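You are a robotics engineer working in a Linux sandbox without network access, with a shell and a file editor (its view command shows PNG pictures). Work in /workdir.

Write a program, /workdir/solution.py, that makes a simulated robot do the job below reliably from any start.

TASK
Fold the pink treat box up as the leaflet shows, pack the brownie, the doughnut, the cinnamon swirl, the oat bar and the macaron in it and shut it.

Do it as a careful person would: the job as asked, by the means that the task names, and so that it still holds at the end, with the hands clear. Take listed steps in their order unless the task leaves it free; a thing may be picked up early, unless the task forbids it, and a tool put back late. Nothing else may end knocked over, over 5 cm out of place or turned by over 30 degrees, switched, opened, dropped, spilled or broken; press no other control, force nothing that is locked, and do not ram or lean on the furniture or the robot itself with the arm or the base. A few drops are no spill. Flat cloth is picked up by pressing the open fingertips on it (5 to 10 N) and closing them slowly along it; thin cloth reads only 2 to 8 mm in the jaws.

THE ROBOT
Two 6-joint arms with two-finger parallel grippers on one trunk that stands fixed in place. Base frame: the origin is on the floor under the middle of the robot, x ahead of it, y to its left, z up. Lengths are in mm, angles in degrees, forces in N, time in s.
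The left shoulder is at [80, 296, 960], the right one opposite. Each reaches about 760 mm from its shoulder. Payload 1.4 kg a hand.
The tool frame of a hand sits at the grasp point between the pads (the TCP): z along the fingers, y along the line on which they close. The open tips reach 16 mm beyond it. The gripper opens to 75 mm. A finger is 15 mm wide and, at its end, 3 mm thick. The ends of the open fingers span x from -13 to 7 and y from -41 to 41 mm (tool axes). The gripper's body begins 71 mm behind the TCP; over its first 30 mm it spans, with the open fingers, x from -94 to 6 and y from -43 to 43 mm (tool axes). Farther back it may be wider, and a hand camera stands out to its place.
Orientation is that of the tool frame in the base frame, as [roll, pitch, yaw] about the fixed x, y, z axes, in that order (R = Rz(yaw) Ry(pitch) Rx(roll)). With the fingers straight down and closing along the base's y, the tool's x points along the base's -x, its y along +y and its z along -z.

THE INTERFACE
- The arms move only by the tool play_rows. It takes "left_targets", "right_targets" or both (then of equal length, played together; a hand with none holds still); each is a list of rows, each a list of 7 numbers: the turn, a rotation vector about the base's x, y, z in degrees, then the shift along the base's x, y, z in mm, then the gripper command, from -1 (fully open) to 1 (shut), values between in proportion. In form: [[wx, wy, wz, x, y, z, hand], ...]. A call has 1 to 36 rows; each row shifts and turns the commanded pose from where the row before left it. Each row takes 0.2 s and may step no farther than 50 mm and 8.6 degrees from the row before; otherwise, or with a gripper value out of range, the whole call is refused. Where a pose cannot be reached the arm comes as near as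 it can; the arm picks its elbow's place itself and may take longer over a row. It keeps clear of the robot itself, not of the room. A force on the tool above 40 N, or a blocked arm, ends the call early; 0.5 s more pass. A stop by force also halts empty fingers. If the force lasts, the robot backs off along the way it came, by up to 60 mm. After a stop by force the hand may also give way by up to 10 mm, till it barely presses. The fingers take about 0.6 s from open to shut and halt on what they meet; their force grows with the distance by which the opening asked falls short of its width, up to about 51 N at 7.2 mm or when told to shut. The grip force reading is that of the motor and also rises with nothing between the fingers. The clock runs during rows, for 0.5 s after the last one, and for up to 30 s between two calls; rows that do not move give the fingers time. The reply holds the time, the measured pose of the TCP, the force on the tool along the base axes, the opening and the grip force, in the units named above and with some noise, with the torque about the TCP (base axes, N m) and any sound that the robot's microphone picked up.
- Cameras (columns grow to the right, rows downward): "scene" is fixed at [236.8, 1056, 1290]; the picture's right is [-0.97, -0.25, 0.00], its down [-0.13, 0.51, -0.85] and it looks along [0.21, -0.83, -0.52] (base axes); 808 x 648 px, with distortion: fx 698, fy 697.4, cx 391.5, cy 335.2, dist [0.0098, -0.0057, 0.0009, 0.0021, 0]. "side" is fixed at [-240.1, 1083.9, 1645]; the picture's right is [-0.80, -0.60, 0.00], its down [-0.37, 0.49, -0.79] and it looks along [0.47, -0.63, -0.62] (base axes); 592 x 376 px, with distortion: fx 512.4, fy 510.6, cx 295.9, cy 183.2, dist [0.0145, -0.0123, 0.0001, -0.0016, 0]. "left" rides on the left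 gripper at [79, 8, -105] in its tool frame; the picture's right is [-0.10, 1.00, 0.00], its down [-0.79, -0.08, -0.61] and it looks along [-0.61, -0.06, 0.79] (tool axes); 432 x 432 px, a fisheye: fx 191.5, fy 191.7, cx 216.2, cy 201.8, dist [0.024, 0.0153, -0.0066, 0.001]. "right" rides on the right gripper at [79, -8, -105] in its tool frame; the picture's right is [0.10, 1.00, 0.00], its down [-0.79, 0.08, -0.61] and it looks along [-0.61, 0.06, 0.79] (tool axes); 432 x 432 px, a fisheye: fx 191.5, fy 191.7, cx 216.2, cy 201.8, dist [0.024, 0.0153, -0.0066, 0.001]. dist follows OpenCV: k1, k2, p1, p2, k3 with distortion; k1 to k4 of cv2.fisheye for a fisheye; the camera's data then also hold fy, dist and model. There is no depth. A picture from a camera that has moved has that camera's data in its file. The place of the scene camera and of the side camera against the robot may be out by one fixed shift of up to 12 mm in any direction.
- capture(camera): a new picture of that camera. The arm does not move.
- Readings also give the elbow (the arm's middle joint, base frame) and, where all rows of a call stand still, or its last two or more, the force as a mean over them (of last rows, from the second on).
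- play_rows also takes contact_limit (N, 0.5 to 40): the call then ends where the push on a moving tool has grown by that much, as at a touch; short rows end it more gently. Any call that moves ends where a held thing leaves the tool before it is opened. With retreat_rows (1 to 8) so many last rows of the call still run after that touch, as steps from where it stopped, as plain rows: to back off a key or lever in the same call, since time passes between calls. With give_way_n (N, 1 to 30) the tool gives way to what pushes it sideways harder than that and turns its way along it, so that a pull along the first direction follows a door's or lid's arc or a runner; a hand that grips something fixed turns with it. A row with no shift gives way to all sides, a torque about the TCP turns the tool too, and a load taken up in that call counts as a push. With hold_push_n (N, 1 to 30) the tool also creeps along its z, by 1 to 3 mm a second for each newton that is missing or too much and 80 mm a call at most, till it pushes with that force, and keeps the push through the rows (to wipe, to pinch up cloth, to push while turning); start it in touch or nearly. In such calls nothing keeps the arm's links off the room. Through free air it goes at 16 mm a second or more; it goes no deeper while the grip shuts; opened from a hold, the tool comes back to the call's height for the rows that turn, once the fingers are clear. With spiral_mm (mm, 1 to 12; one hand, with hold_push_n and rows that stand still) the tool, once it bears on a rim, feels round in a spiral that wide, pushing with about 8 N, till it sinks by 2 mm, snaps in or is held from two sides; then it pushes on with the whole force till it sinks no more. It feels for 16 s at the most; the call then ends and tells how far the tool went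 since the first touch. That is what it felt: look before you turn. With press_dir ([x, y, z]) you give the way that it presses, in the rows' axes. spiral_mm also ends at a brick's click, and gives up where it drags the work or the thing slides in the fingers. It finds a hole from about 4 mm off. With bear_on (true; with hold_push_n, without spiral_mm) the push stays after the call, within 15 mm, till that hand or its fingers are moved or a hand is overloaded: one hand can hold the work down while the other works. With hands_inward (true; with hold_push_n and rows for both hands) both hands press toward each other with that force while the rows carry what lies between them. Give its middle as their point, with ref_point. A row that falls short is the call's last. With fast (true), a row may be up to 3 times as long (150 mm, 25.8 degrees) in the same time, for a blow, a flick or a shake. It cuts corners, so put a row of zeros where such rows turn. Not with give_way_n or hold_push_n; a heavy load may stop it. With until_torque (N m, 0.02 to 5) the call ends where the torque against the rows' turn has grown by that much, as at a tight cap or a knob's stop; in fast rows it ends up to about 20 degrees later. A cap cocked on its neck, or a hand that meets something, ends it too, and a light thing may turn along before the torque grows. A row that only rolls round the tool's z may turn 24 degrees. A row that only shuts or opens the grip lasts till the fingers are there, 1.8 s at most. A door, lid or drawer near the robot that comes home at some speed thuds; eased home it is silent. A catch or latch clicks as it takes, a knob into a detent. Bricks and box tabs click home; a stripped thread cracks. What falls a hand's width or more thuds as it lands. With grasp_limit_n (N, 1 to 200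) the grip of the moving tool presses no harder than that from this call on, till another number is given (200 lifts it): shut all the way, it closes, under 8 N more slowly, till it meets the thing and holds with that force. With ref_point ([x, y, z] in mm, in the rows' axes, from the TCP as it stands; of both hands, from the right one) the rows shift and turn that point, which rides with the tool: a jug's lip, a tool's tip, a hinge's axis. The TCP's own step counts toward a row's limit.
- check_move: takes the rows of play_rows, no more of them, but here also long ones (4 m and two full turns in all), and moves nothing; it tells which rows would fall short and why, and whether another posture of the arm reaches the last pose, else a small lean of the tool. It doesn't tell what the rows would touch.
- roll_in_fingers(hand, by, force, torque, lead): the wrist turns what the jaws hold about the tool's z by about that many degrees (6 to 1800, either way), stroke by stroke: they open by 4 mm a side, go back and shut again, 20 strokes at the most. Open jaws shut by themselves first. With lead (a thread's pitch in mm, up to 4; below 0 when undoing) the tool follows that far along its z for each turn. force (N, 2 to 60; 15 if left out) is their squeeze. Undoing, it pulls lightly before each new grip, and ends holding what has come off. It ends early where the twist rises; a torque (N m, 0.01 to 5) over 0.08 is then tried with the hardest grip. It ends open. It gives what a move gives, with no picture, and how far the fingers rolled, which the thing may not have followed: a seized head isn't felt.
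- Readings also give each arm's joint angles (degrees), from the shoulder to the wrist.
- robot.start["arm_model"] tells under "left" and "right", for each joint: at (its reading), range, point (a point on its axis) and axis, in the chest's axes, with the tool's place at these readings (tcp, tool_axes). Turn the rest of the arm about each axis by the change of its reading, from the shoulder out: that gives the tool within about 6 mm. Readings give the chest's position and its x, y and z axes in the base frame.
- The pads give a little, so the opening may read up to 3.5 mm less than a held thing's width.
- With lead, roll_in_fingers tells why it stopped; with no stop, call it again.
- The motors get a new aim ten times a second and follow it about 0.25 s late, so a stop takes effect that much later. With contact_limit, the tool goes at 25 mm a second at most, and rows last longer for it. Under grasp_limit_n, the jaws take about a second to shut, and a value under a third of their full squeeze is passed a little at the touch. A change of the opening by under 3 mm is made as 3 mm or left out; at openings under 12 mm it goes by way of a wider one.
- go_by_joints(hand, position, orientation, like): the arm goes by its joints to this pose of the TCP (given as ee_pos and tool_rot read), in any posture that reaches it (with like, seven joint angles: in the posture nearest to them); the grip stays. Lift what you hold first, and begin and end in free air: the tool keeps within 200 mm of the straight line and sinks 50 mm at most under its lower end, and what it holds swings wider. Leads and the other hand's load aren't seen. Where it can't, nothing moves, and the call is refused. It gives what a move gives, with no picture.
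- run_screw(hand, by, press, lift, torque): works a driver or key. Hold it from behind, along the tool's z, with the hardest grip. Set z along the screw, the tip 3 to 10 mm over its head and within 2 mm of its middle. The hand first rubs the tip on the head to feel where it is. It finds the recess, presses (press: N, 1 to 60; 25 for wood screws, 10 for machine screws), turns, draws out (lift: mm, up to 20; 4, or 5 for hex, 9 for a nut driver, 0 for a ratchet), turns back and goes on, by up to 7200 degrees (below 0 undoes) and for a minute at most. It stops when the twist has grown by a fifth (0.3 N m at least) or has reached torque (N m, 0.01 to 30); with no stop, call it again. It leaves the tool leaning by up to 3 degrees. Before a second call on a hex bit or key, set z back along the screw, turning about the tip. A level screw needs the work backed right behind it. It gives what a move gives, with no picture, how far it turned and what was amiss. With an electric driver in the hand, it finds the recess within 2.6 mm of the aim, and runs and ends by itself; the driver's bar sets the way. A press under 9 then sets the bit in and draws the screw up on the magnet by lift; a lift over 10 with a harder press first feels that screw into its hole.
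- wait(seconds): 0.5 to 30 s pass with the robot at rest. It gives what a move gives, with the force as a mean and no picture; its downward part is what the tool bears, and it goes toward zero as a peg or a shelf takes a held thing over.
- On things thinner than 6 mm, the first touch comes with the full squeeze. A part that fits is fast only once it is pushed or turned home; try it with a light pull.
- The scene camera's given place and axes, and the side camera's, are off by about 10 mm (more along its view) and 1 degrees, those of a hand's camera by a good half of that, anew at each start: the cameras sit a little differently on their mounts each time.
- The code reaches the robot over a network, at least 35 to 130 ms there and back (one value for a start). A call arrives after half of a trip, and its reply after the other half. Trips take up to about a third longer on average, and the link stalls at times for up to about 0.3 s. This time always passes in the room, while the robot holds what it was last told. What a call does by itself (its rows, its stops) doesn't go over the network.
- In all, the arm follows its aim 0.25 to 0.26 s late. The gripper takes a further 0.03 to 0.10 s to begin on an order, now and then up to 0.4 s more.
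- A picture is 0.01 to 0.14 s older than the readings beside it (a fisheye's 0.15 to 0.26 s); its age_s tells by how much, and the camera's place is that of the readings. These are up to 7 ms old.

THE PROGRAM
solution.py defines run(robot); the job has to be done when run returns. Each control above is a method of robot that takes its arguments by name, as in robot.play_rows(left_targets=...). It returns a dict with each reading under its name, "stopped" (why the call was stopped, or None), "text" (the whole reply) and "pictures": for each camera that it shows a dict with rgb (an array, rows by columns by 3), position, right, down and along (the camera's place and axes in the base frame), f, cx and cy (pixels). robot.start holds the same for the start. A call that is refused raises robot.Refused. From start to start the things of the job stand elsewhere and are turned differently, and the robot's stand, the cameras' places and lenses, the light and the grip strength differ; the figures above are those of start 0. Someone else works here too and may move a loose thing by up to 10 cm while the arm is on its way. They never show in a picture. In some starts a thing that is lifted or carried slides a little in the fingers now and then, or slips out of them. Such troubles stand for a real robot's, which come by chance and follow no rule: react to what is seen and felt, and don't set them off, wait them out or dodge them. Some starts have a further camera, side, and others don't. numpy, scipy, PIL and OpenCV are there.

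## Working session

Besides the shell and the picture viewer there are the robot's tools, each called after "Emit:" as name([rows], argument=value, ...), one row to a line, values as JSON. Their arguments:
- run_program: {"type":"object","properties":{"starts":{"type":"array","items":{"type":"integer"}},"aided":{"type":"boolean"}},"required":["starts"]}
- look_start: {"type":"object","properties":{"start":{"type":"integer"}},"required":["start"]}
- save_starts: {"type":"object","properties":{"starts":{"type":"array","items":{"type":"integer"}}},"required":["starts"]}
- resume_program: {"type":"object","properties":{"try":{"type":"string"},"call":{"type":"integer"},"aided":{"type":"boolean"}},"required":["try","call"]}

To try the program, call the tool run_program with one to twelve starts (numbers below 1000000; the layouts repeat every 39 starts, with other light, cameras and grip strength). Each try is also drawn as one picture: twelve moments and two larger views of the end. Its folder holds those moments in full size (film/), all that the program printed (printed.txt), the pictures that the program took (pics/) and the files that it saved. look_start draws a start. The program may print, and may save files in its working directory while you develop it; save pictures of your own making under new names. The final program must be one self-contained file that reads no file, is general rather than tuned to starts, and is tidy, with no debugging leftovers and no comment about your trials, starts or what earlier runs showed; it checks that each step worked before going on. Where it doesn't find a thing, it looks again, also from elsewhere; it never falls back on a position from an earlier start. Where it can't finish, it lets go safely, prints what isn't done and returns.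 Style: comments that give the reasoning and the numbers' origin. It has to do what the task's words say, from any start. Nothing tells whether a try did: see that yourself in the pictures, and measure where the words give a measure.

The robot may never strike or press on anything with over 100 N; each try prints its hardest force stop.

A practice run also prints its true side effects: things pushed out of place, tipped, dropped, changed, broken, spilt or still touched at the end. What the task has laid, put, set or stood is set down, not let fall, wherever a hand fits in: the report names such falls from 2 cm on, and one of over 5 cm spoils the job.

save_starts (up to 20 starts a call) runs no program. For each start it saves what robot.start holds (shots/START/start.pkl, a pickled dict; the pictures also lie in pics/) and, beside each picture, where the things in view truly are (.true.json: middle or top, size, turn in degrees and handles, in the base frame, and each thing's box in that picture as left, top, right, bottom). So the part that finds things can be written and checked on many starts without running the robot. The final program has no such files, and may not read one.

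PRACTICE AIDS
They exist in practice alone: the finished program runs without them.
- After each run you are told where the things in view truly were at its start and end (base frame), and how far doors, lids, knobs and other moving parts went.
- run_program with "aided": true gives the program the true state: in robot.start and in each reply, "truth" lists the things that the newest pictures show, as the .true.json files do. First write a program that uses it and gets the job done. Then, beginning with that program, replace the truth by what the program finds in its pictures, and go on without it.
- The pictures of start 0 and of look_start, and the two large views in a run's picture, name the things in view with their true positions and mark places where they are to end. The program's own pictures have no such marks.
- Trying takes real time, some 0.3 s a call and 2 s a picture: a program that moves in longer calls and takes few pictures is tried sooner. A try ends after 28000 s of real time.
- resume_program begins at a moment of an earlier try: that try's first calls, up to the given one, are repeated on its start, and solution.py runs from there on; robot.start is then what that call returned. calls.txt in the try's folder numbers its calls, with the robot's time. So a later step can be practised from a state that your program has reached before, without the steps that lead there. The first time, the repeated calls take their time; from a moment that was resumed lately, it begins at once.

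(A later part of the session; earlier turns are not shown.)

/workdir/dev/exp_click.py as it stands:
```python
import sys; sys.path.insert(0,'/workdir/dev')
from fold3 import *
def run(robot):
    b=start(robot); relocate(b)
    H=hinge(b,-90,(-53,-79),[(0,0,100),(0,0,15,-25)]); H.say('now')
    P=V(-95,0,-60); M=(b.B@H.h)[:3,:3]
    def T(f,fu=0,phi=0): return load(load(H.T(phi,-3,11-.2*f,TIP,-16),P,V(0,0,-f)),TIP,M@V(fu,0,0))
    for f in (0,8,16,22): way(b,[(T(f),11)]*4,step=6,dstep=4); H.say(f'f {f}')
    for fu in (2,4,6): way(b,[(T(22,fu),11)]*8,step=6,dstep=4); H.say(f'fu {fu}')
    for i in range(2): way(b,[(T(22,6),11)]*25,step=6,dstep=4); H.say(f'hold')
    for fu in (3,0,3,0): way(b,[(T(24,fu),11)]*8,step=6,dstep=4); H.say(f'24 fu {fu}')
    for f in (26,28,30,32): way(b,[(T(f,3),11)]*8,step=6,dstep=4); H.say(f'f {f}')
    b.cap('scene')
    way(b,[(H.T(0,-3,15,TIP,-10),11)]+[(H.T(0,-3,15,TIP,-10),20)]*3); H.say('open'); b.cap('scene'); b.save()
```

```bash
cd /workdir; wc -l src/*.py dev/fold3.py dev/pack.py dev/exp_click.py tools/lib.py; cat src/1_geom.py
```

```text
  201 src/1_geom.py
  259 src/2_blank.py
   85 src/3_calib.py
  138 src/4_arm.py
  253 dev/fold3.py
  178 dev/pack.py
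   14 dev/exp_click.py
   32 tools/lib.py
 1160 total
"""Fold the pink treat box, pack the five treats in it and shut it.

The blank is modelled as rigid panels on hinges and is followed with the hand cameras, which
also calibrate the arms against it.  Creased card springs back about half way, so each flap is
folded well past its final angle.  Every step is checked by sight, feel or sound and is tried
again where it has not worked.  Units are mm, degrees, N and s throughout.
"""
import itertools

import cv2
import numpy as np
from scipy.optimize import least_squares
from scipy.spatial.transform import Rotation


class Failed(Exception):
    """A step cannot be completed."""


class Stopped(Exception):
    """A move ended early; the step that made it may begin again."""


# ------------------------------------------------------------------------------- geometry

EX, EY, EZ = np.eye(3)
TABLE = 740.0                       # height of the table top, as measured by touch


def vec(*a):
    return np.array(a, float)


def sin(deg):
    return np.sin(np.radians(deg))


def cos(deg):
    return np.cos(np.radians(deg))


def polar(deg):
    return vec(cos(deg), sin(deg))


def bearing(v):
    return np.degrees(np.arctan2(v[1], v[0]))


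def norm(v):
    return np.linalg.norm(v, axis=-1)


def turn(axis, deg=1.0):
    """Rotation matrix about a unit axis, or of a rotation vector in degrees."""
    return cv2.Rodrigues(np.radians(deg) * np.asarray(axis, float))[0]


def rotvec(R):
    return np.degrees(Rotation.from_matrix(R[:3, :3]).as_rotvec())


def pose(R=np.eye(3), p=(0, 0, 0)):
    T = np.eye(4)
    T[:3, :3], T[:3, 3] = R, p
    return T


def shift(*p):
    return pose(p=p)


def planar(x, y, yaw, z=0.0):
    return pose(turn(EZ, yaw), (x, y, z))


def twist(x):
    """The pose given by a rotation vector and a shift."""
    return pose(turn(x[:3]), x[3:6])


def inv(T):
    return pose(T[:3, :3].T, -T[:3, :3].T @ T[:3, 3])


def apply(T, p):
    return np.asarray(p, float) @ T[:3, :3].T + T[:3, 3]


def yaw_of(T):
    return bearing(T[:3, 0])


def climb(score, x, steps, levels):
    """Maximise a score that has no derivative: pattern search with halving steps."""
    x, best = np.array(x, float), score(x)
    for level in range(levels):
        for _ in range(12):
            before = best
            for step in np.diag(steps) / 2 ** level:
                for trial in (x + step, x - step):
                    value = score(trial)
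                    if value > best:
                        x, best = trial, value
                        break
            if best == before:
                break
    return x, best


# ------------------------------------------------------------------------------- the arms

# Link lengths, mounts and joint ranges are those of robot.start["arm_model"], reduced to a
# closed form: a slewing joint, three joints in an upright plane, a side swing and a roll.
MOUNT = {"left": vec(60, 300, 960), "right": vec(60, -300, 960)}
UPPER_ARM, FOREARM, WRIST, ELBOW_CRANK = 264.0, 252.2, 74.0, 13.76
WRIST_TO_TCP = vec(44, 0, 166.3)
JOINT_MIN, JOINT_MAX = vec(-148, -88, 2, -88, -88, -118), vec(148, 118, 175, 88, 88, 118)
# N mm per degree, from how far the joints give under known forces.
STIFFNESS = np.radians(vec(400, 380, 420, 15, 14.3, 11)) * 1000
TIP = vec(0, 0, 16)                 # midway between the fingertips, in the tool frame
DOWN = np.diag([-1.0, 1.0, -1.0])   # fingers straight down, closing along y


def forward(side, q):
    """Tool pose at the joint angles q."""
    out, across = vec(*polar(q[0]), 0), vec(*polar(q[0] + 90), 0)

    def link(elevation):
        return cos(elevation) * out + sin(elevation) * EZ

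    last = 90 - q[1] - q[2] - q[3]
    wrist = (MOUNT[side] + 20 * out + UPPER_ARM * link(90 - q[1])
             + FOREARM * link(90 + ELBOW_CRANK - q[1] - q[2]) + WRIST * link(last))
    z = cos(q[4]) * link(last) + sin(q[4]) * across
    y = cos(q[4]) * across - sin(q[4]) * link(last)
    R = np.column_stack([link(last - 90), y, z]) @ turn(EZ, q[5])
    return pose(R, wrist + R @ WRIST_TO_TCP)


def solve(side, T):
    """Joint angles for a tool pose, and how many degrees are left to the nearest limit."""
    x, z = T[:3, 0], T[:3, 2]
    wrist = apply(T, -WRIST_TO_TCP) - MOUNT[side]
    slew = bearing(wrist)
    out, across = vec(*polar(slew), 0), vec(*polar(slew + 90), 0)
    swing = np.degrees(np.arcsin(np.clip(z @ across, -1, 1)))
    last = bearing((-z[2], z @ out)) - 90
    span = vec(wrist @ out - 20, wrist[2]) - WRIST * polar(last)
    bend = (span @ span - UPPER_ARM ** 2 - FOREARM ** 2) / (2 * UPPER_ARM * FOREARM)
    bend = np.degrees(np.arccos(np.clip(bend, -1, 1)))
    lift = 90 - bearing(span) - bearing(vec(UPPER_ARM, 0) + FOREARM * polar(bend))
    elbow = bend + ELBOW_CRANK
    unrolled = sin(last) * out - cos(last) * EZ
    q = vec(slew, lift, elbow, 90 - last - lift - elbow, swing,
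            bearing((unrolled @ x, -unrolled @ T[:3, 1])))
    stretch = (UPPER_ARM + FOREARM - norm(span)) / 2        # 2 mm of reach count as a degree
    return q, min((q - JOINT_MIN).min(), (JOINT_MAX - q).min(), stretch)


def joints(side, T):
    return solve(side, T)[0]


def trunk_clearance(side, T):
    """How far the hand is from where check_move stops it: the trunk's beam and the arm's foot."""
    camera = apply(T, (79, 0, -105))
    knuckles = apply(T, [(x, y, -60) for x in (0, -85) for y in (-55, 55)])
    return min(norm(np.maximum(camera[::2] - (158, 832), 0)) - 36,
               norm((camera - MOUNT[side])[:2]) - 95,
               (knuckles[:, 0] - 178 + 0.6 * np.maximum(0, knuckles[:, 2] - 875)).min())


def margin(side, T):
    """Positive where the arm can take the pose."""
    return min(solve(side, T)[1], trunk_clearance(side, T))


def loaded(side, T, force, point=TIP):
    """The pose to command so that the soft arm, held at T, pushes with that force at a point."""
    q = joints(side, T)
    here = apply(forward(side, q), point)
    levers = np.array([apply(forward(side, q + 0.01 * e), point) - here for e in np.eye(6)])
    return forward(side, q + levers @ force / np.radians(0.01) / STIFFNESS)


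def hanging(yaw=0.0, lean=0.0, toward=0.0):
    """Fingers down and turned by yaw, then swung by lean to point toward a bearing."""
    return turn(vec(*polar(toward - 90), 0), lean) @ turn(EZ, yaw) @ DOWN


def tool_at(R, p, point=TIP):
    """The pose with orientation R that has that point of the tool at p."""
    return pose(R, np.asarray(p, float) - R @ point)


def finger_thickness(height):
    """Thickness of a finger at a height over its tip, as the cameras show it."""
    return np.interp(height, [0, 26, 45, 70], [3, 7, 13, 22])
```

```bash
cd /workdir; cat src/2_blank.py
```

```text
# ------------------------------------------------------------------------------ the blank

# The blank's frame has its origin on the table under the middle of the base, x toward the right
# side and y toward the lid.  The outlines are measured in pictures of the flat blank.
CARD = 3.0                          # thickness; the hinges lie half way through it


def mirrored(outline, sx=-1, sy=1):
    return [(sx * x, sy * y) for x, y in outline[::sx * sy]]


def symmetric(*half):
    return list(half) + mirrored(half)


SIDE = [(96.5, -75.7), (150, -75.7), (150, 75.7), (96.5, 75.7)]
EAR = [(99.5, 75.7), (148.5, 75.7), (148.5, 117.5), (139, 136), (99.5, 136)]
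WING = [(92, 138), (103.5, 141), (114.6, 150.5), (125.8, 166.5), (137, 189), (137, 256.5),
        (92, 272.3)]
PANELS = {  # name: parent, a point of the hinge, the bearing in which the panel leaves it, outline
    "base": (None, None, None, symmetric((96.5, -79), (96.5, 79))),
    "right side": ("base", (96.5, 0), 0, SIDE),
    "left side": ("base", (-96.5, 0), 180, mirrored(SIDE)),
    "right back ear": ("right side", (124, 75.7), 90, EAR),
    "left back ear": ("left side", (-124, 75.7), 90, mirrored(EAR)),
    "right front ear": ("right side", (124, -75.7), -90, mirrored(EAR, 1, -1)),
    "left front ear": ("left side", (-124, -75.7), -90, mirrored(EAR, -1, -1)),
    "front wall": ("base", (0, -79), -90, symmetric((98, -132.3), (98, -79))),
    "wall top": ("front wall", (0, -132.3), -90, symmetric((93, -139), (93, -132.3))),
    "inner wall": ("wall top", (0, -139), -90, symmetric(
        (36, -190.5), (38, -193), (68, -193), (70, -190.5), (90.5, -190.5), (93, -139))),
    "back wall": ("base", (0, 79), 90, symmetric((96.5, 79), (96.5, 132.2))),
    "lid": ("back wall", (0, 132.2), 90, symmetric((92, 132.2), (92, 280))),
    "right wing": ("lid", (92, 215), 0, WING),
    "left wing": ("lid", (-92, 215), 180, mirrored(WING)),
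    "flap": ("lid", (0, 280), 90, symmetric((87, 280), (75, 324))),
}
FLAT = dict.fromkeys(PANELS, 0.0)


def panel_poses(angles):
    """For each panel, the pose that takes its flat outline to its folded place."""
    poses = {"base": np.eye(4)}
    for name, (parent, point, leaves, _) in PANELS.items():
        if parent:
            R, on_hinge = turn(vec(*polar(leaves - 90), 0), angles[name]), vec(*point, CARD / 2)
            poses[name] = poses[parent] @ pose(R, on_hinge - R @ on_hinge)
    return poses


def edge_points(outline, spacing, phase):
    """Points along a counter-clockwise outline, and the outward normals there."""
    corners, points, normals = np.array(outline, float), [], []
    for a, edge in zip(corners, np.roll(corners, -1, 0) - corners):
        count = max(1, round(norm(edge) / spacing))
        points += [(*(a + edge * (i + phase) / count), 0) for i in range(count)]
        normals += [vec(edge[1], -edge[0], 0) / norm(edge)] * count
    return np.array(points), np.array(normals)


CORNERS = {name: edge_points(panel[3], 25, 0)[0] for name, panel in PANELS.items()}
EDGES = {name: edge_points(panel[3], 4, 0.5) for name, panel in PANELS.items()}


# ------------------------------------------------------------------------------- pictures

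def soft_step(x):
    return 0.5 + 0.5 * np.tanh(x / 2)


def sample(image, pixels):
    pixels = np.float32(pixels if pixels.ndim == 3 else pixels[None])
    return cv2.remap(image, pixels, None, cv2.INTER_LINEAR)


class View:
    """A picture with its camera's pose, labelled by colour."""

    def __init__(self, picture):
        self.data = picture
        u, _, vt = np.linalg.svd(np.column_stack([picture[k] for k in ("right", "down", "along")]))
        self.pose = pose(u @ vt, picture["position"])
        # Log colour ratios do not change with the light.  Taken relative to the card, which is
        # the one large thing near (0.42, 0), they lose the camera's colour cast as well.
        rgb = cv2.GaussianBlur(np.float32(picture["rgb"]), (0, 0), 0.7) + 2
        red, blue = np.log(rgb[..., 0] / rgb[..., 1]), np.log(rgb[..., 2] / rgb[..., 1])
        card = (red > 0.25) & (red < 0.65) & (np.abs(blue) < 0.18) & (rgb[..., 0] > 90)
        red0, blue0, light0 = ([np.median(a[card]) for a in (red, blue, rgb[..., 0])]
                               if card.sum() > 200 else (0.42, 0.0, 180.0))
        self.rgb, self.red, self.blue = rgb / light0, red - red0, blue - blue0
        light = np.log(self.rgb.max(axis=2))
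        self.pink = (soft_step((self.red + 0.2) / 0.04) * soft_step((0.4 - self.red) / 0.05)
                     * soft_step((self.blue + 0.2) / 0.04) * soft_step((light + 1.1) / 0.1))
        # The ground is the green table or the brown board and floor.  The robot is grey, so it
        # counts for neither: what it hides is unknown.
        green, brown = (-0.7 - self.red - self.blue) / 0.04, (-0.5 - self.blue) / 0.04
        self.ground = soft_step(np.maximum(green, brown)) * soft_step((light + 1.5) / 0.1)
        self.table = self.ground * (self.red < -0.47)
        self.evidence = self.pink - self.ground

    def project(self, points):
        """Pixels of points in the base frame."""
        x, y, z = np.moveaxis(apply(inv(self.pose), points), -1, 0)
        k = self.data["dist"]
        if self.data["model"] == "fisheye":
            r = np.hypot(x, y) + 1e-9
            t = np.minimum(np.arctan2(r, z), 1.9)
            scale = t * np.polyval([*k[3::-1], 1], t * t) / r
            a, b = x * scale, y * scale
        else:
            x, y = x / np.maximum(z, 1), y / np.maximum(z, 1)
            r2 = np.minimum(x * x + y * y, 2)
            scale = np.polyval([k[4], k[1], k[0], 1], r2)
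            a = x * scale + 2 * k[2] * x * y + k[3] * (r2 + 2 * x * x)
            b = y * scale + 2 * k[3] * x * y + k[2] * (r2 + 2 * y * y)
        return np.stack([self.data["cx"] + self.data["f"] * a,
                         self.data["cy"] + self.data["fy"] * b], -1)

    def faces(self, box, angles):
        """For each panel, the pose of the face that it turns toward the camera."""
        for name, T in panel_poses(angles).items():
            T = box @ T
            upper = (self.pose[:3, 3] - T[:3, 3]) @ T[:3, 2] > CARD / 2
            yield name, T @ shift(0, 0, CARD) if upper else T

    def silhouette(self, box, angles):
        outlines = [apply(T, CORNERS[name]) for name, T in self.faces(box, angles)]
        pixels = np.int32(16 * self.project(np.concatenate(outlines)))
        mask = np.zeros(self.pink.shape, np.uint8)
        for outline in np.split(pixels, np.cumsum([len(o) for o in outlines[:-1]])):
            cv2.fillPoly(mask, [outline], 1, shift=4)
        return mask

    def support(self, box, angles):
        """Pink pixels less ground pixels within the model's silhouette."""
        mask = self.silhouette(box, angles)
        return cv2.mean(self.evidence, mask)[0] * cv2.countNonZero(mask)

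    def find_edges(self, pixels, normals, reach):
        """Along each normal, the offset at which pink gives way to ground, and if it does so."""
        steps = np.arange(-reach - 3, reach + 6.1, 0.5)
        lines = pixels[:, None] + steps[:, None] * normals[:, None]
        pink, ground, rgb = (sample(a, lines) for a in (self.pink, self.ground, self.rgb))
        colour = np.concatenate([0.5 * rgb, 1.5 * (rgb[..., :1] - rgb[..., 1:2])], axis=2)
        offsets = steps[6:-12]

        def beside(a, pixels_out):
            first = round(6 + 2 * pixels_out)
            return a[:, first:first + len(offsets)]

        slope = norm(beside(colour, 0.5) - beside(colour, -0.5))
        drop = (np.minimum(beside(pink, -3), beside(pink, -2))
                - np.minimum(beside(pink, 1.5), beside(pink, 2.5))).clip(0)
        drop *= np.maximum(beside(ground, 3), beside(ground, 6))     # beyond the dark cut edge
        rows = np.arange(len(pixels))
        best = (np.sqrt(slope) * drop * np.exp(-0.5 * (offsets / reach) ** 2)).argmax(axis=1)
        found = drop[rows, best] > 0.3
        near = (best[:, None] + np.arange(-3, 4)).clip(0, len(offsets) - 1)
        weight = slope[rows[:, None], near] ** 6 + 1e-20            # centre of the steepest part
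        return (offsets[near] * weight).sum(axis=1) / weight.sum(axis=1), found

    def match_outline(self, box, angles, reach):
        """Pair the model's silhouette with the picture's.

        Gives points by panel, and for each the pixel found and the normal there."""
        mask, points, targets, normals = self.silhouette(box, angles), {}, [], []
        for name, T in self.faces(box, angles):
            flat, out = EDGES[name]
            pixels = self.project(apply(T, flat))
            along = self.project(apply(T, flat + np.cross(EZ, out))) - pixels
            outward = self.project(apply(T, flat + out)) - pixels
            normal = along[:, ::-1] * (1, -1) / (norm(along)[:, None] + 1e-9)
            normal *= np.sign((outward * normal).sum(axis=1))[:, None]
            eye = apply(inv(T), self.pose[:3, 3])
            offset, found = self.find_edges(pixels, normal, reach)
            found &= abs(eye[2]) > 0.12 * norm(flat - eye)          # not seen edge-on
            found &= sample(mask, pixels + 2 * normal)[0] + sample(mask, pixels + 4 * normal)[0] == 0
            points[name] = flat[found]
            targets.append((pixels + offset[:, None] * normal)[found])
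            normals.append(normal[found])
        return points, np.concatenate(targets), np.concatenate(normals)

    def fit_outline(self, box, angles, slack, loose, reaches):
        """Fit the box's pose and its hinges to the picture, by robust Gauss-Newton steps.

        slack holds the expected errors of the pose (turn about the camera, shift) and loose
        those of the hinges.  Gives pose, angles and the number of edge points that agree."""
        eye, sigma = shift(*self.pose[:3, 3]), np.r_[slack, list(loose.values())]

        def state(x):
            bent = {name: angles[name] + d for name, d in zip(loose, x[6:])}
            return eye @ twist(x) @ inv(eye) @ box, {**angles, **bent}

        def misses(x):
            placed = np.concatenate([apply(T, points[n]) for n, T in self.faces(*state(x))])
            return ((self.project(placed) - targets) * normals).sum(axis=1)

        x = np.zeros(len(sigma))
        for reach in reaches:
            points, targets, normals = self.match_outline(*state(x), reach)
            miss = misses(x)
            J = np.column_stack([(misses(x + 0.01 * e) - miss) / 0.01 for e in np.eye(len(x))])
            for i in range(5):
                scale = max(0.7, reach / (2 + i))
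                weight = (scale + miss ** 2 / scale) ** -2
                step = -np.linalg.solve(J.T * weight @ J + np.diag(sigma ** -2),
                                        J.T @ (weight * miss) + x / sigma ** 2)
                x, miss = x + step, miss + J @ step
        return *state(x), int((np.abs(miss) < 1.5).sum())

    def track(self, box, angles, ranges, slack=(0.3, 0.3, 3, 10, 10, 1.5)):
        """Find the box near where it was.  ranges bounds the hinges that may have moved."""
        def state(x):
            bent = {name: np.clip(a, *ranges[name]) for name, a in zip(ranges, x[3:])}
            return box @ planar(*x[:3]), {**angles, **bent}

        def score(x):
            # The small cost keeps what the picture does not show at its expected value.
            return self.support(*state(x)) - 2 * np.abs(x - start).sum()

        x = start = np.r_[0.0, 0, 0, [angles[name] for name in ranges]]
        steps = np.r_[12, 12, 4, [8] * len(ranges)]
        x, _ = climb(score, x, steps, 2)
        for i, (low, high) in enumerate(ranges.values(), 3):
            trials = [np.r_[x[:i], a, x[i + 1:]] for a in np.arange(low, high, 6)]
            x = max(trials + [x], key=score)
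        x, _ = climb(score, x, steps / 2, 3)
        loose = {name: 4 if name in ranges else 1 for name in PANELS
                 if name in ranges or angles[name]}
        return self.fit_outline(*state(x), slack, loose, (6, 4, 3))


def top_view(view, image, height, cell):
    """An image resampled on a level grid over the work area; rows are y, columns x."""
    x, y = np.meshgrid(np.arange(-100, 1000, cell), np.arange(-600, 900, cell))
    return sample(image, view.project(np.stack([x, y, np.full(x.shape, height)], -1))), x, y


def find_blank(views):
    """Pose of the flat blank: where its shape, at any turn, covers most pink and least ground."""
    cell, half = 6, 60
    grids = [top_view(view, view.evidence, TABLE + CARD, cell) for view in views]
    evidence, (_, x, y) = sum(grid[0] for grid in grids), grids[0]
    best = (-np.inf, None)
    for yaw in range(-180, 180, 5):
        shape = np.zeros((2 * half + 1, 2 * half + 1), np.float32)
        for corners in CORNERS.values():
            outline = apply(planar(0, 0, yaw), corners)[:, :2] / cell + half
            cv2.fillPoly(shape, [np.int32(outline.round())], 1)
        cover = cv2.filter2D(evidence, -1, shape, borderType=cv2.BORDER_CONSTANT)
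        i = cover.argmax()
        if cover.flat[i] > best[0]:
            best = (cover.flat[i], planar(x.flat[i], y.flat[i], yaw, TABLE))
    view = max(views, key=lambda v: v.support(best[1], FLAT))
    x, _ = climb(lambda x: view.support(best[1] @ planar(*x), FLAT), vec(0, 0, 0), (8, 8, 3), 3)
    # The blank covers 0.125 square metres; ask for a third of that.
    return best[1] @ planar(*x) if best[0] * cell ** 2 > 40000 else None
```

```bash
cd /workdir; cat src/4_arm.py; sed -n 1,200p src/3_calib.py
```

```text
# ------------------------------------------------------------------------- moving the arms

OPEN = 75.0                         # widest opening of the jaws


class Link:
    """The robot, with its newest readings and the sounds heard so far."""

    def __init__(self, robot):
        self.robot, self.readings, self.sounds = robot, robot.start, ""

    def call(self, control, **arguments):
        try:
            reply = getattr(self.robot, control)(**arguments)
        except self.robot.Refused as refusal:
            raise Stopped(str(refusal)) from refusal
        if "left_ee_pos" in reply:
            self.readings = reply
        self.sounds += str(reply.get("heard", ""))
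        return reply

    def capture(self, camera):
        return View(self.call("capture", camera=camera)["pictures"][camera])

    def wait(self, seconds):
        self.call("wait", seconds=seconds)


class Arm:
    """One arm, moved in true poses by way of its calibration."""

    def __init__(self, link, side):
        self.link, self.side, self.calibration = link, side, Calibration(side)
        self.command, self.opening = self.read, self.gap

    def reading(self, name):
        return self.link.readings[f"{self.side}_{name}"]

    @property
    def read(self):
        R = Rotation.from_euler("xyz", self.reading("tool_rot"), degrees=True).as_matrix()
        return pose(R, self.reading("ee_pos"))

    @property
    def now(self):
        return self.calibration.true(self.read)

    @property
    def gap(self):
        return self.reading("finger_gap")

    @property
    def pressing(self):
        """How hard the hand presses down."""
        return self.reading("ft_force")[2]

    def view(self):
        view = self.link.capture(self.side)
        view.pose = self.calibration.camera(self.read, view.pose)
        return view

    def follow(self, way, pace=25.0, twirl=7.0, squeeze=None):
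        """Go through (pose, opening) pairs, by at most pace mm and twirl degrees a row."""
        rows = []
        for target, self.opening in way:
            target = self.calibration.read(target)

            def remaining():
                return np.r_[rotvec(target @ inv(self.command)), (target - self.command)[:3, 3]]

            count = max(1, norm(remaining()[:3]) / twirl, norm(remaining()[3:]) / pace)
            for left in range(int(np.ceil(count)), 0, -1):
                row = np.round(remaining() / left, 1)       # as the robot rounds them
                self.command = pose(turn(row[:3]) @ self.command[:3, :3],
                                    self.command[:3, 3] + row[3:])
                rows.append(np.r_[row, np.clip(1 - 2 * self.opening / OPEN, -1, 1)].tolist())
        limit = {"grasp_limit_n": squeeze} if squeeze else {}
        for i in range(0, len(rows), 36):
            reply = self.link.call("play_rows", **{self.side + "_targets": rows[i:i + 36]}, **limit)
            why = reply["stopped"] or next((reply[k] for k in reply if "out of reach" in k), None)
            if why:
                self.command = self.read
                raise Stopped(f"{self.side} arm: {why}")

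    def move(self, target, opening=None, rows=1, **options):
        """Go to a pose, and stay there for the rest of the rows."""
        self.follow([(target, self.opening if opening is None else opening)] * rows, **options)

    def above(self, T, height):
        """The pose with the tips over T's at that height, as upright as the reach allows."""
        tips = np.maximum(apply(T, TIP), (-np.inf, -np.inf, TABLE + height))
        upright = Rotation.align_vectors([-EZ], [T[:3, 2]])[0].as_matrix() @ T[:3, :3]
        outward = bearing(tips - MOUNT[self.side])
        options = [tool_at(hanging(yaw, lean, outward) @ DOWN @ upright, tips)
                   for lean in range(0, 61, 5) for yaw in (0, -8, 8, -16, 16, -30, 30)]
        return max(options, key=lambda option: min(9, margin(self.side, option)))

    def travel(self, target, opening, height=80):
        """Up to a height over the table, across and down to the target."""
        stations = [self.now, self.above(self.now, height), self.above(target, height), target]
        way = []
        for leg, (a, b) in enumerate(zip(stations, stations[1:])):
            # Turning joint by joint never crosses a limit; the tips are kept on their line.
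            qa, qb = joints(self.side, a), joints(self.side, b)
            for k in np.linspace(0, 1, int(np.abs(qb - qa).max() / 7.5) + 2)[1:]:
                T = forward(self.side, qa + k * (qb - qa))
                off = apply((1 - k) * a + k * b - T, TIP)
                T = shift(*(np.maximum(off, 0) * EZ if leg == 1 else off)) @ T
                T = shift(np.clip(6 - trunk_clearance(self.side, T), 0, 40) * (k < 1), 0, 0) @ T
                way.append((T, opening if leg else self.opening))
        self.follow(way, pace=45, twirl=8.3, squeeze=200)

    def park(self):
        """Out of the way of the other arm and of the cameras."""
        rest = vec(320, 440, 950) if self.side == "left" else vec(300, -400, 930)
        if norm(apply(self.now, TIP) - rest) > 30:
            self.travel(tool_at(hanging(), rest), OPEN, 150)

    def anchor(self):
        """Make the commanded pose known exactly: rows only ever add to it."""
        self.link.call("go_by_joints", hand=self.side, position=(p := self.reading("ee_pos")),
                       orientation=(r := self.reading("tool_rot")),
                       like=self.reading("joint angles"))
        self.command = pose(Rotation.from_euler("xyz", r, degrees=True).as_matrix(), p)

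    def withdraw(self):
        """Let go and back out along the fingers, from wherever a move has ended."""
        for _ in range(3):
            try:
                if apply(self.now, TIP)[2] < TABLE + 150:
                    self.move(self.now @ shift(0, 0, -3), self.gap + 14, rows=3, squeeze=200)
                    self.move(shift(0, 0, 15) @ self.now @ shift(0, 0, -45), pace=12)
                self.move(self.above(self.now, 130))
                return self.anchor()
            except Stopped:
                continue


# ---------------------------------------------------------------------------- calibration

class Calibration:
    """How an arm truly differs from its readings."""

    # Expected errors: six joint offsets, shift of the arm's foot, turn and shift of its camera.
    SIGMA = vec(1.5, 1, 1, 3, 3, 3, 8, 8, 8, 0.5, 0.5, 0.5, 5, 5, 5)

    def __init__(self, side, x=np.zeros(15)):
        self.side, self.offsets, self.foot, self.camera_error = side, x[:6], x[6:9], x[9:15]

    def true(self, read):
        return shift(*self.foot) @ forward(self.side, joints(self.side, read) + self.offsets)

    def read(self, true):
        """The inverse of true, kept just inside what the joints can do."""
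        q = joints(self.side, shift(*-self.foot) @ true) - self.offsets
        lowest = np.r_[JOINT_MIN[:2], ELBOW_CRANK + 3, JOINT_MIN[3:]]
        return forward(self.side, np.clip(q, lowest + 0.7, JOINT_MAX - 0.7))

    def camera(self, read_tool, read_camera):
        """The true pose of the hand camera."""
        return (self.true(read_tool) @ shift(*self.camera_error[3:]) @ inv(read_tool)
                @ read_camera @ pose(turn(self.camera_error[:3])))


OPEN_TIPS = np.array([(4.5, -39.5, 16), (4.5, 39.5, 16)])    # their corners that the camera sees


def find_fingertips(views, tool):
    """Pixels of the two open fingertips: the ends of what is dark in the mean of many views."""
    light = np.mean([view.rgb.max(axis=2) for view in views], axis=0)
    rows, columns = np.indices(light.shape)
    tips = []
    for u, v in views[0].project(apply(tool, OPEN_TIPS)):
        window = (abs(columns - u) < 22) & (abs(rows - v - 8) < 30)
        dark, bright = np.percentile(light[window], [5, 60])
        _, labels, stats, _ = cv2.connectedComponentsWithStats(
            np.uint8(window & (light < (dark + bright) / 2)))
        finger = labels == 1 + stats[1:, cv2.CC_STAT_AREA].argmax()
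        top = rows[finger].min()
        tips.append((columns[finger & (rows < top + 3)].mean(), top - 0.5))
    return np.array(tips)


def calibrate(side, shots, box, box_sigma):
    """Calibration and the blank's pose from (view, read tool pose) pairs of the flat blank.

    Each outline gives the camera's pose against the blank; the fingertips tie the camera to the
    tool.  The second round starts from the first one's result, so it may search more narrowly."""
    views, tools = zip(*shots)
    cameras, tips = [view.pose for view in views], find_fingertips(views, tools[0])
    sigma = np.r_[Calibration.SIGMA, box_sigma]

    def place(x):
        calibration = Calibration(side, x)
        for view, tool, camera in zip(views, tools, cameras):
            view.pose = calibration.camera(tool, camera)
        return calibration, box @ planar(*x[15:])

    def misses(x):
        calibration, blank = place(x)
        errors = [inv(views[i].pose) @ blank @ seen for i, seen in sightings]
        pixels = views[0].project(apply(calibration.true(tools[0]), OPEN_TIPS))
        return np.r_[np.ravel([(rotvec(e) / 0.3, e[:3, 3]) for e in errors]),
                     (pixels - tips).ravel() / 0.7, x / sigma]

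    x = np.zeros(len(sigma))
    for slack, reaches in ((4, (20, 14, 9, 5, 3)), (2, (8, 5, 3, 3))):
        blank, sightings = place(x)[1], []
        for i, view in enumerate(views):
            near, _ = climb(lambda d: view.support(blank @ planar(*d), FLAT), vec(0, 0, 0),
                            (12, 12, 4), 3)
            seen, _, count = view.fit_outline(blank @ planar(*near), FLAT,
                                              slack * vec(1, 1, 1, 5, 5, 5), {}, reaches)
            if count > 80:
                sightings.append((i, inv(seen) @ view.pose))
        if len(sightings) < 5:
            raise Stopped(f"the {side} camera does not show the blank well enough")
        x = least_squares(misses, x, loss="cauchy", f_scale=2 * slack - 2).x
    if np.median(np.abs(misses(x)[:6 * len(sightings)])) > 1.5:
        raise Stopped(f"the {side} camera's views of the blank disagree")
    return place(x)
```

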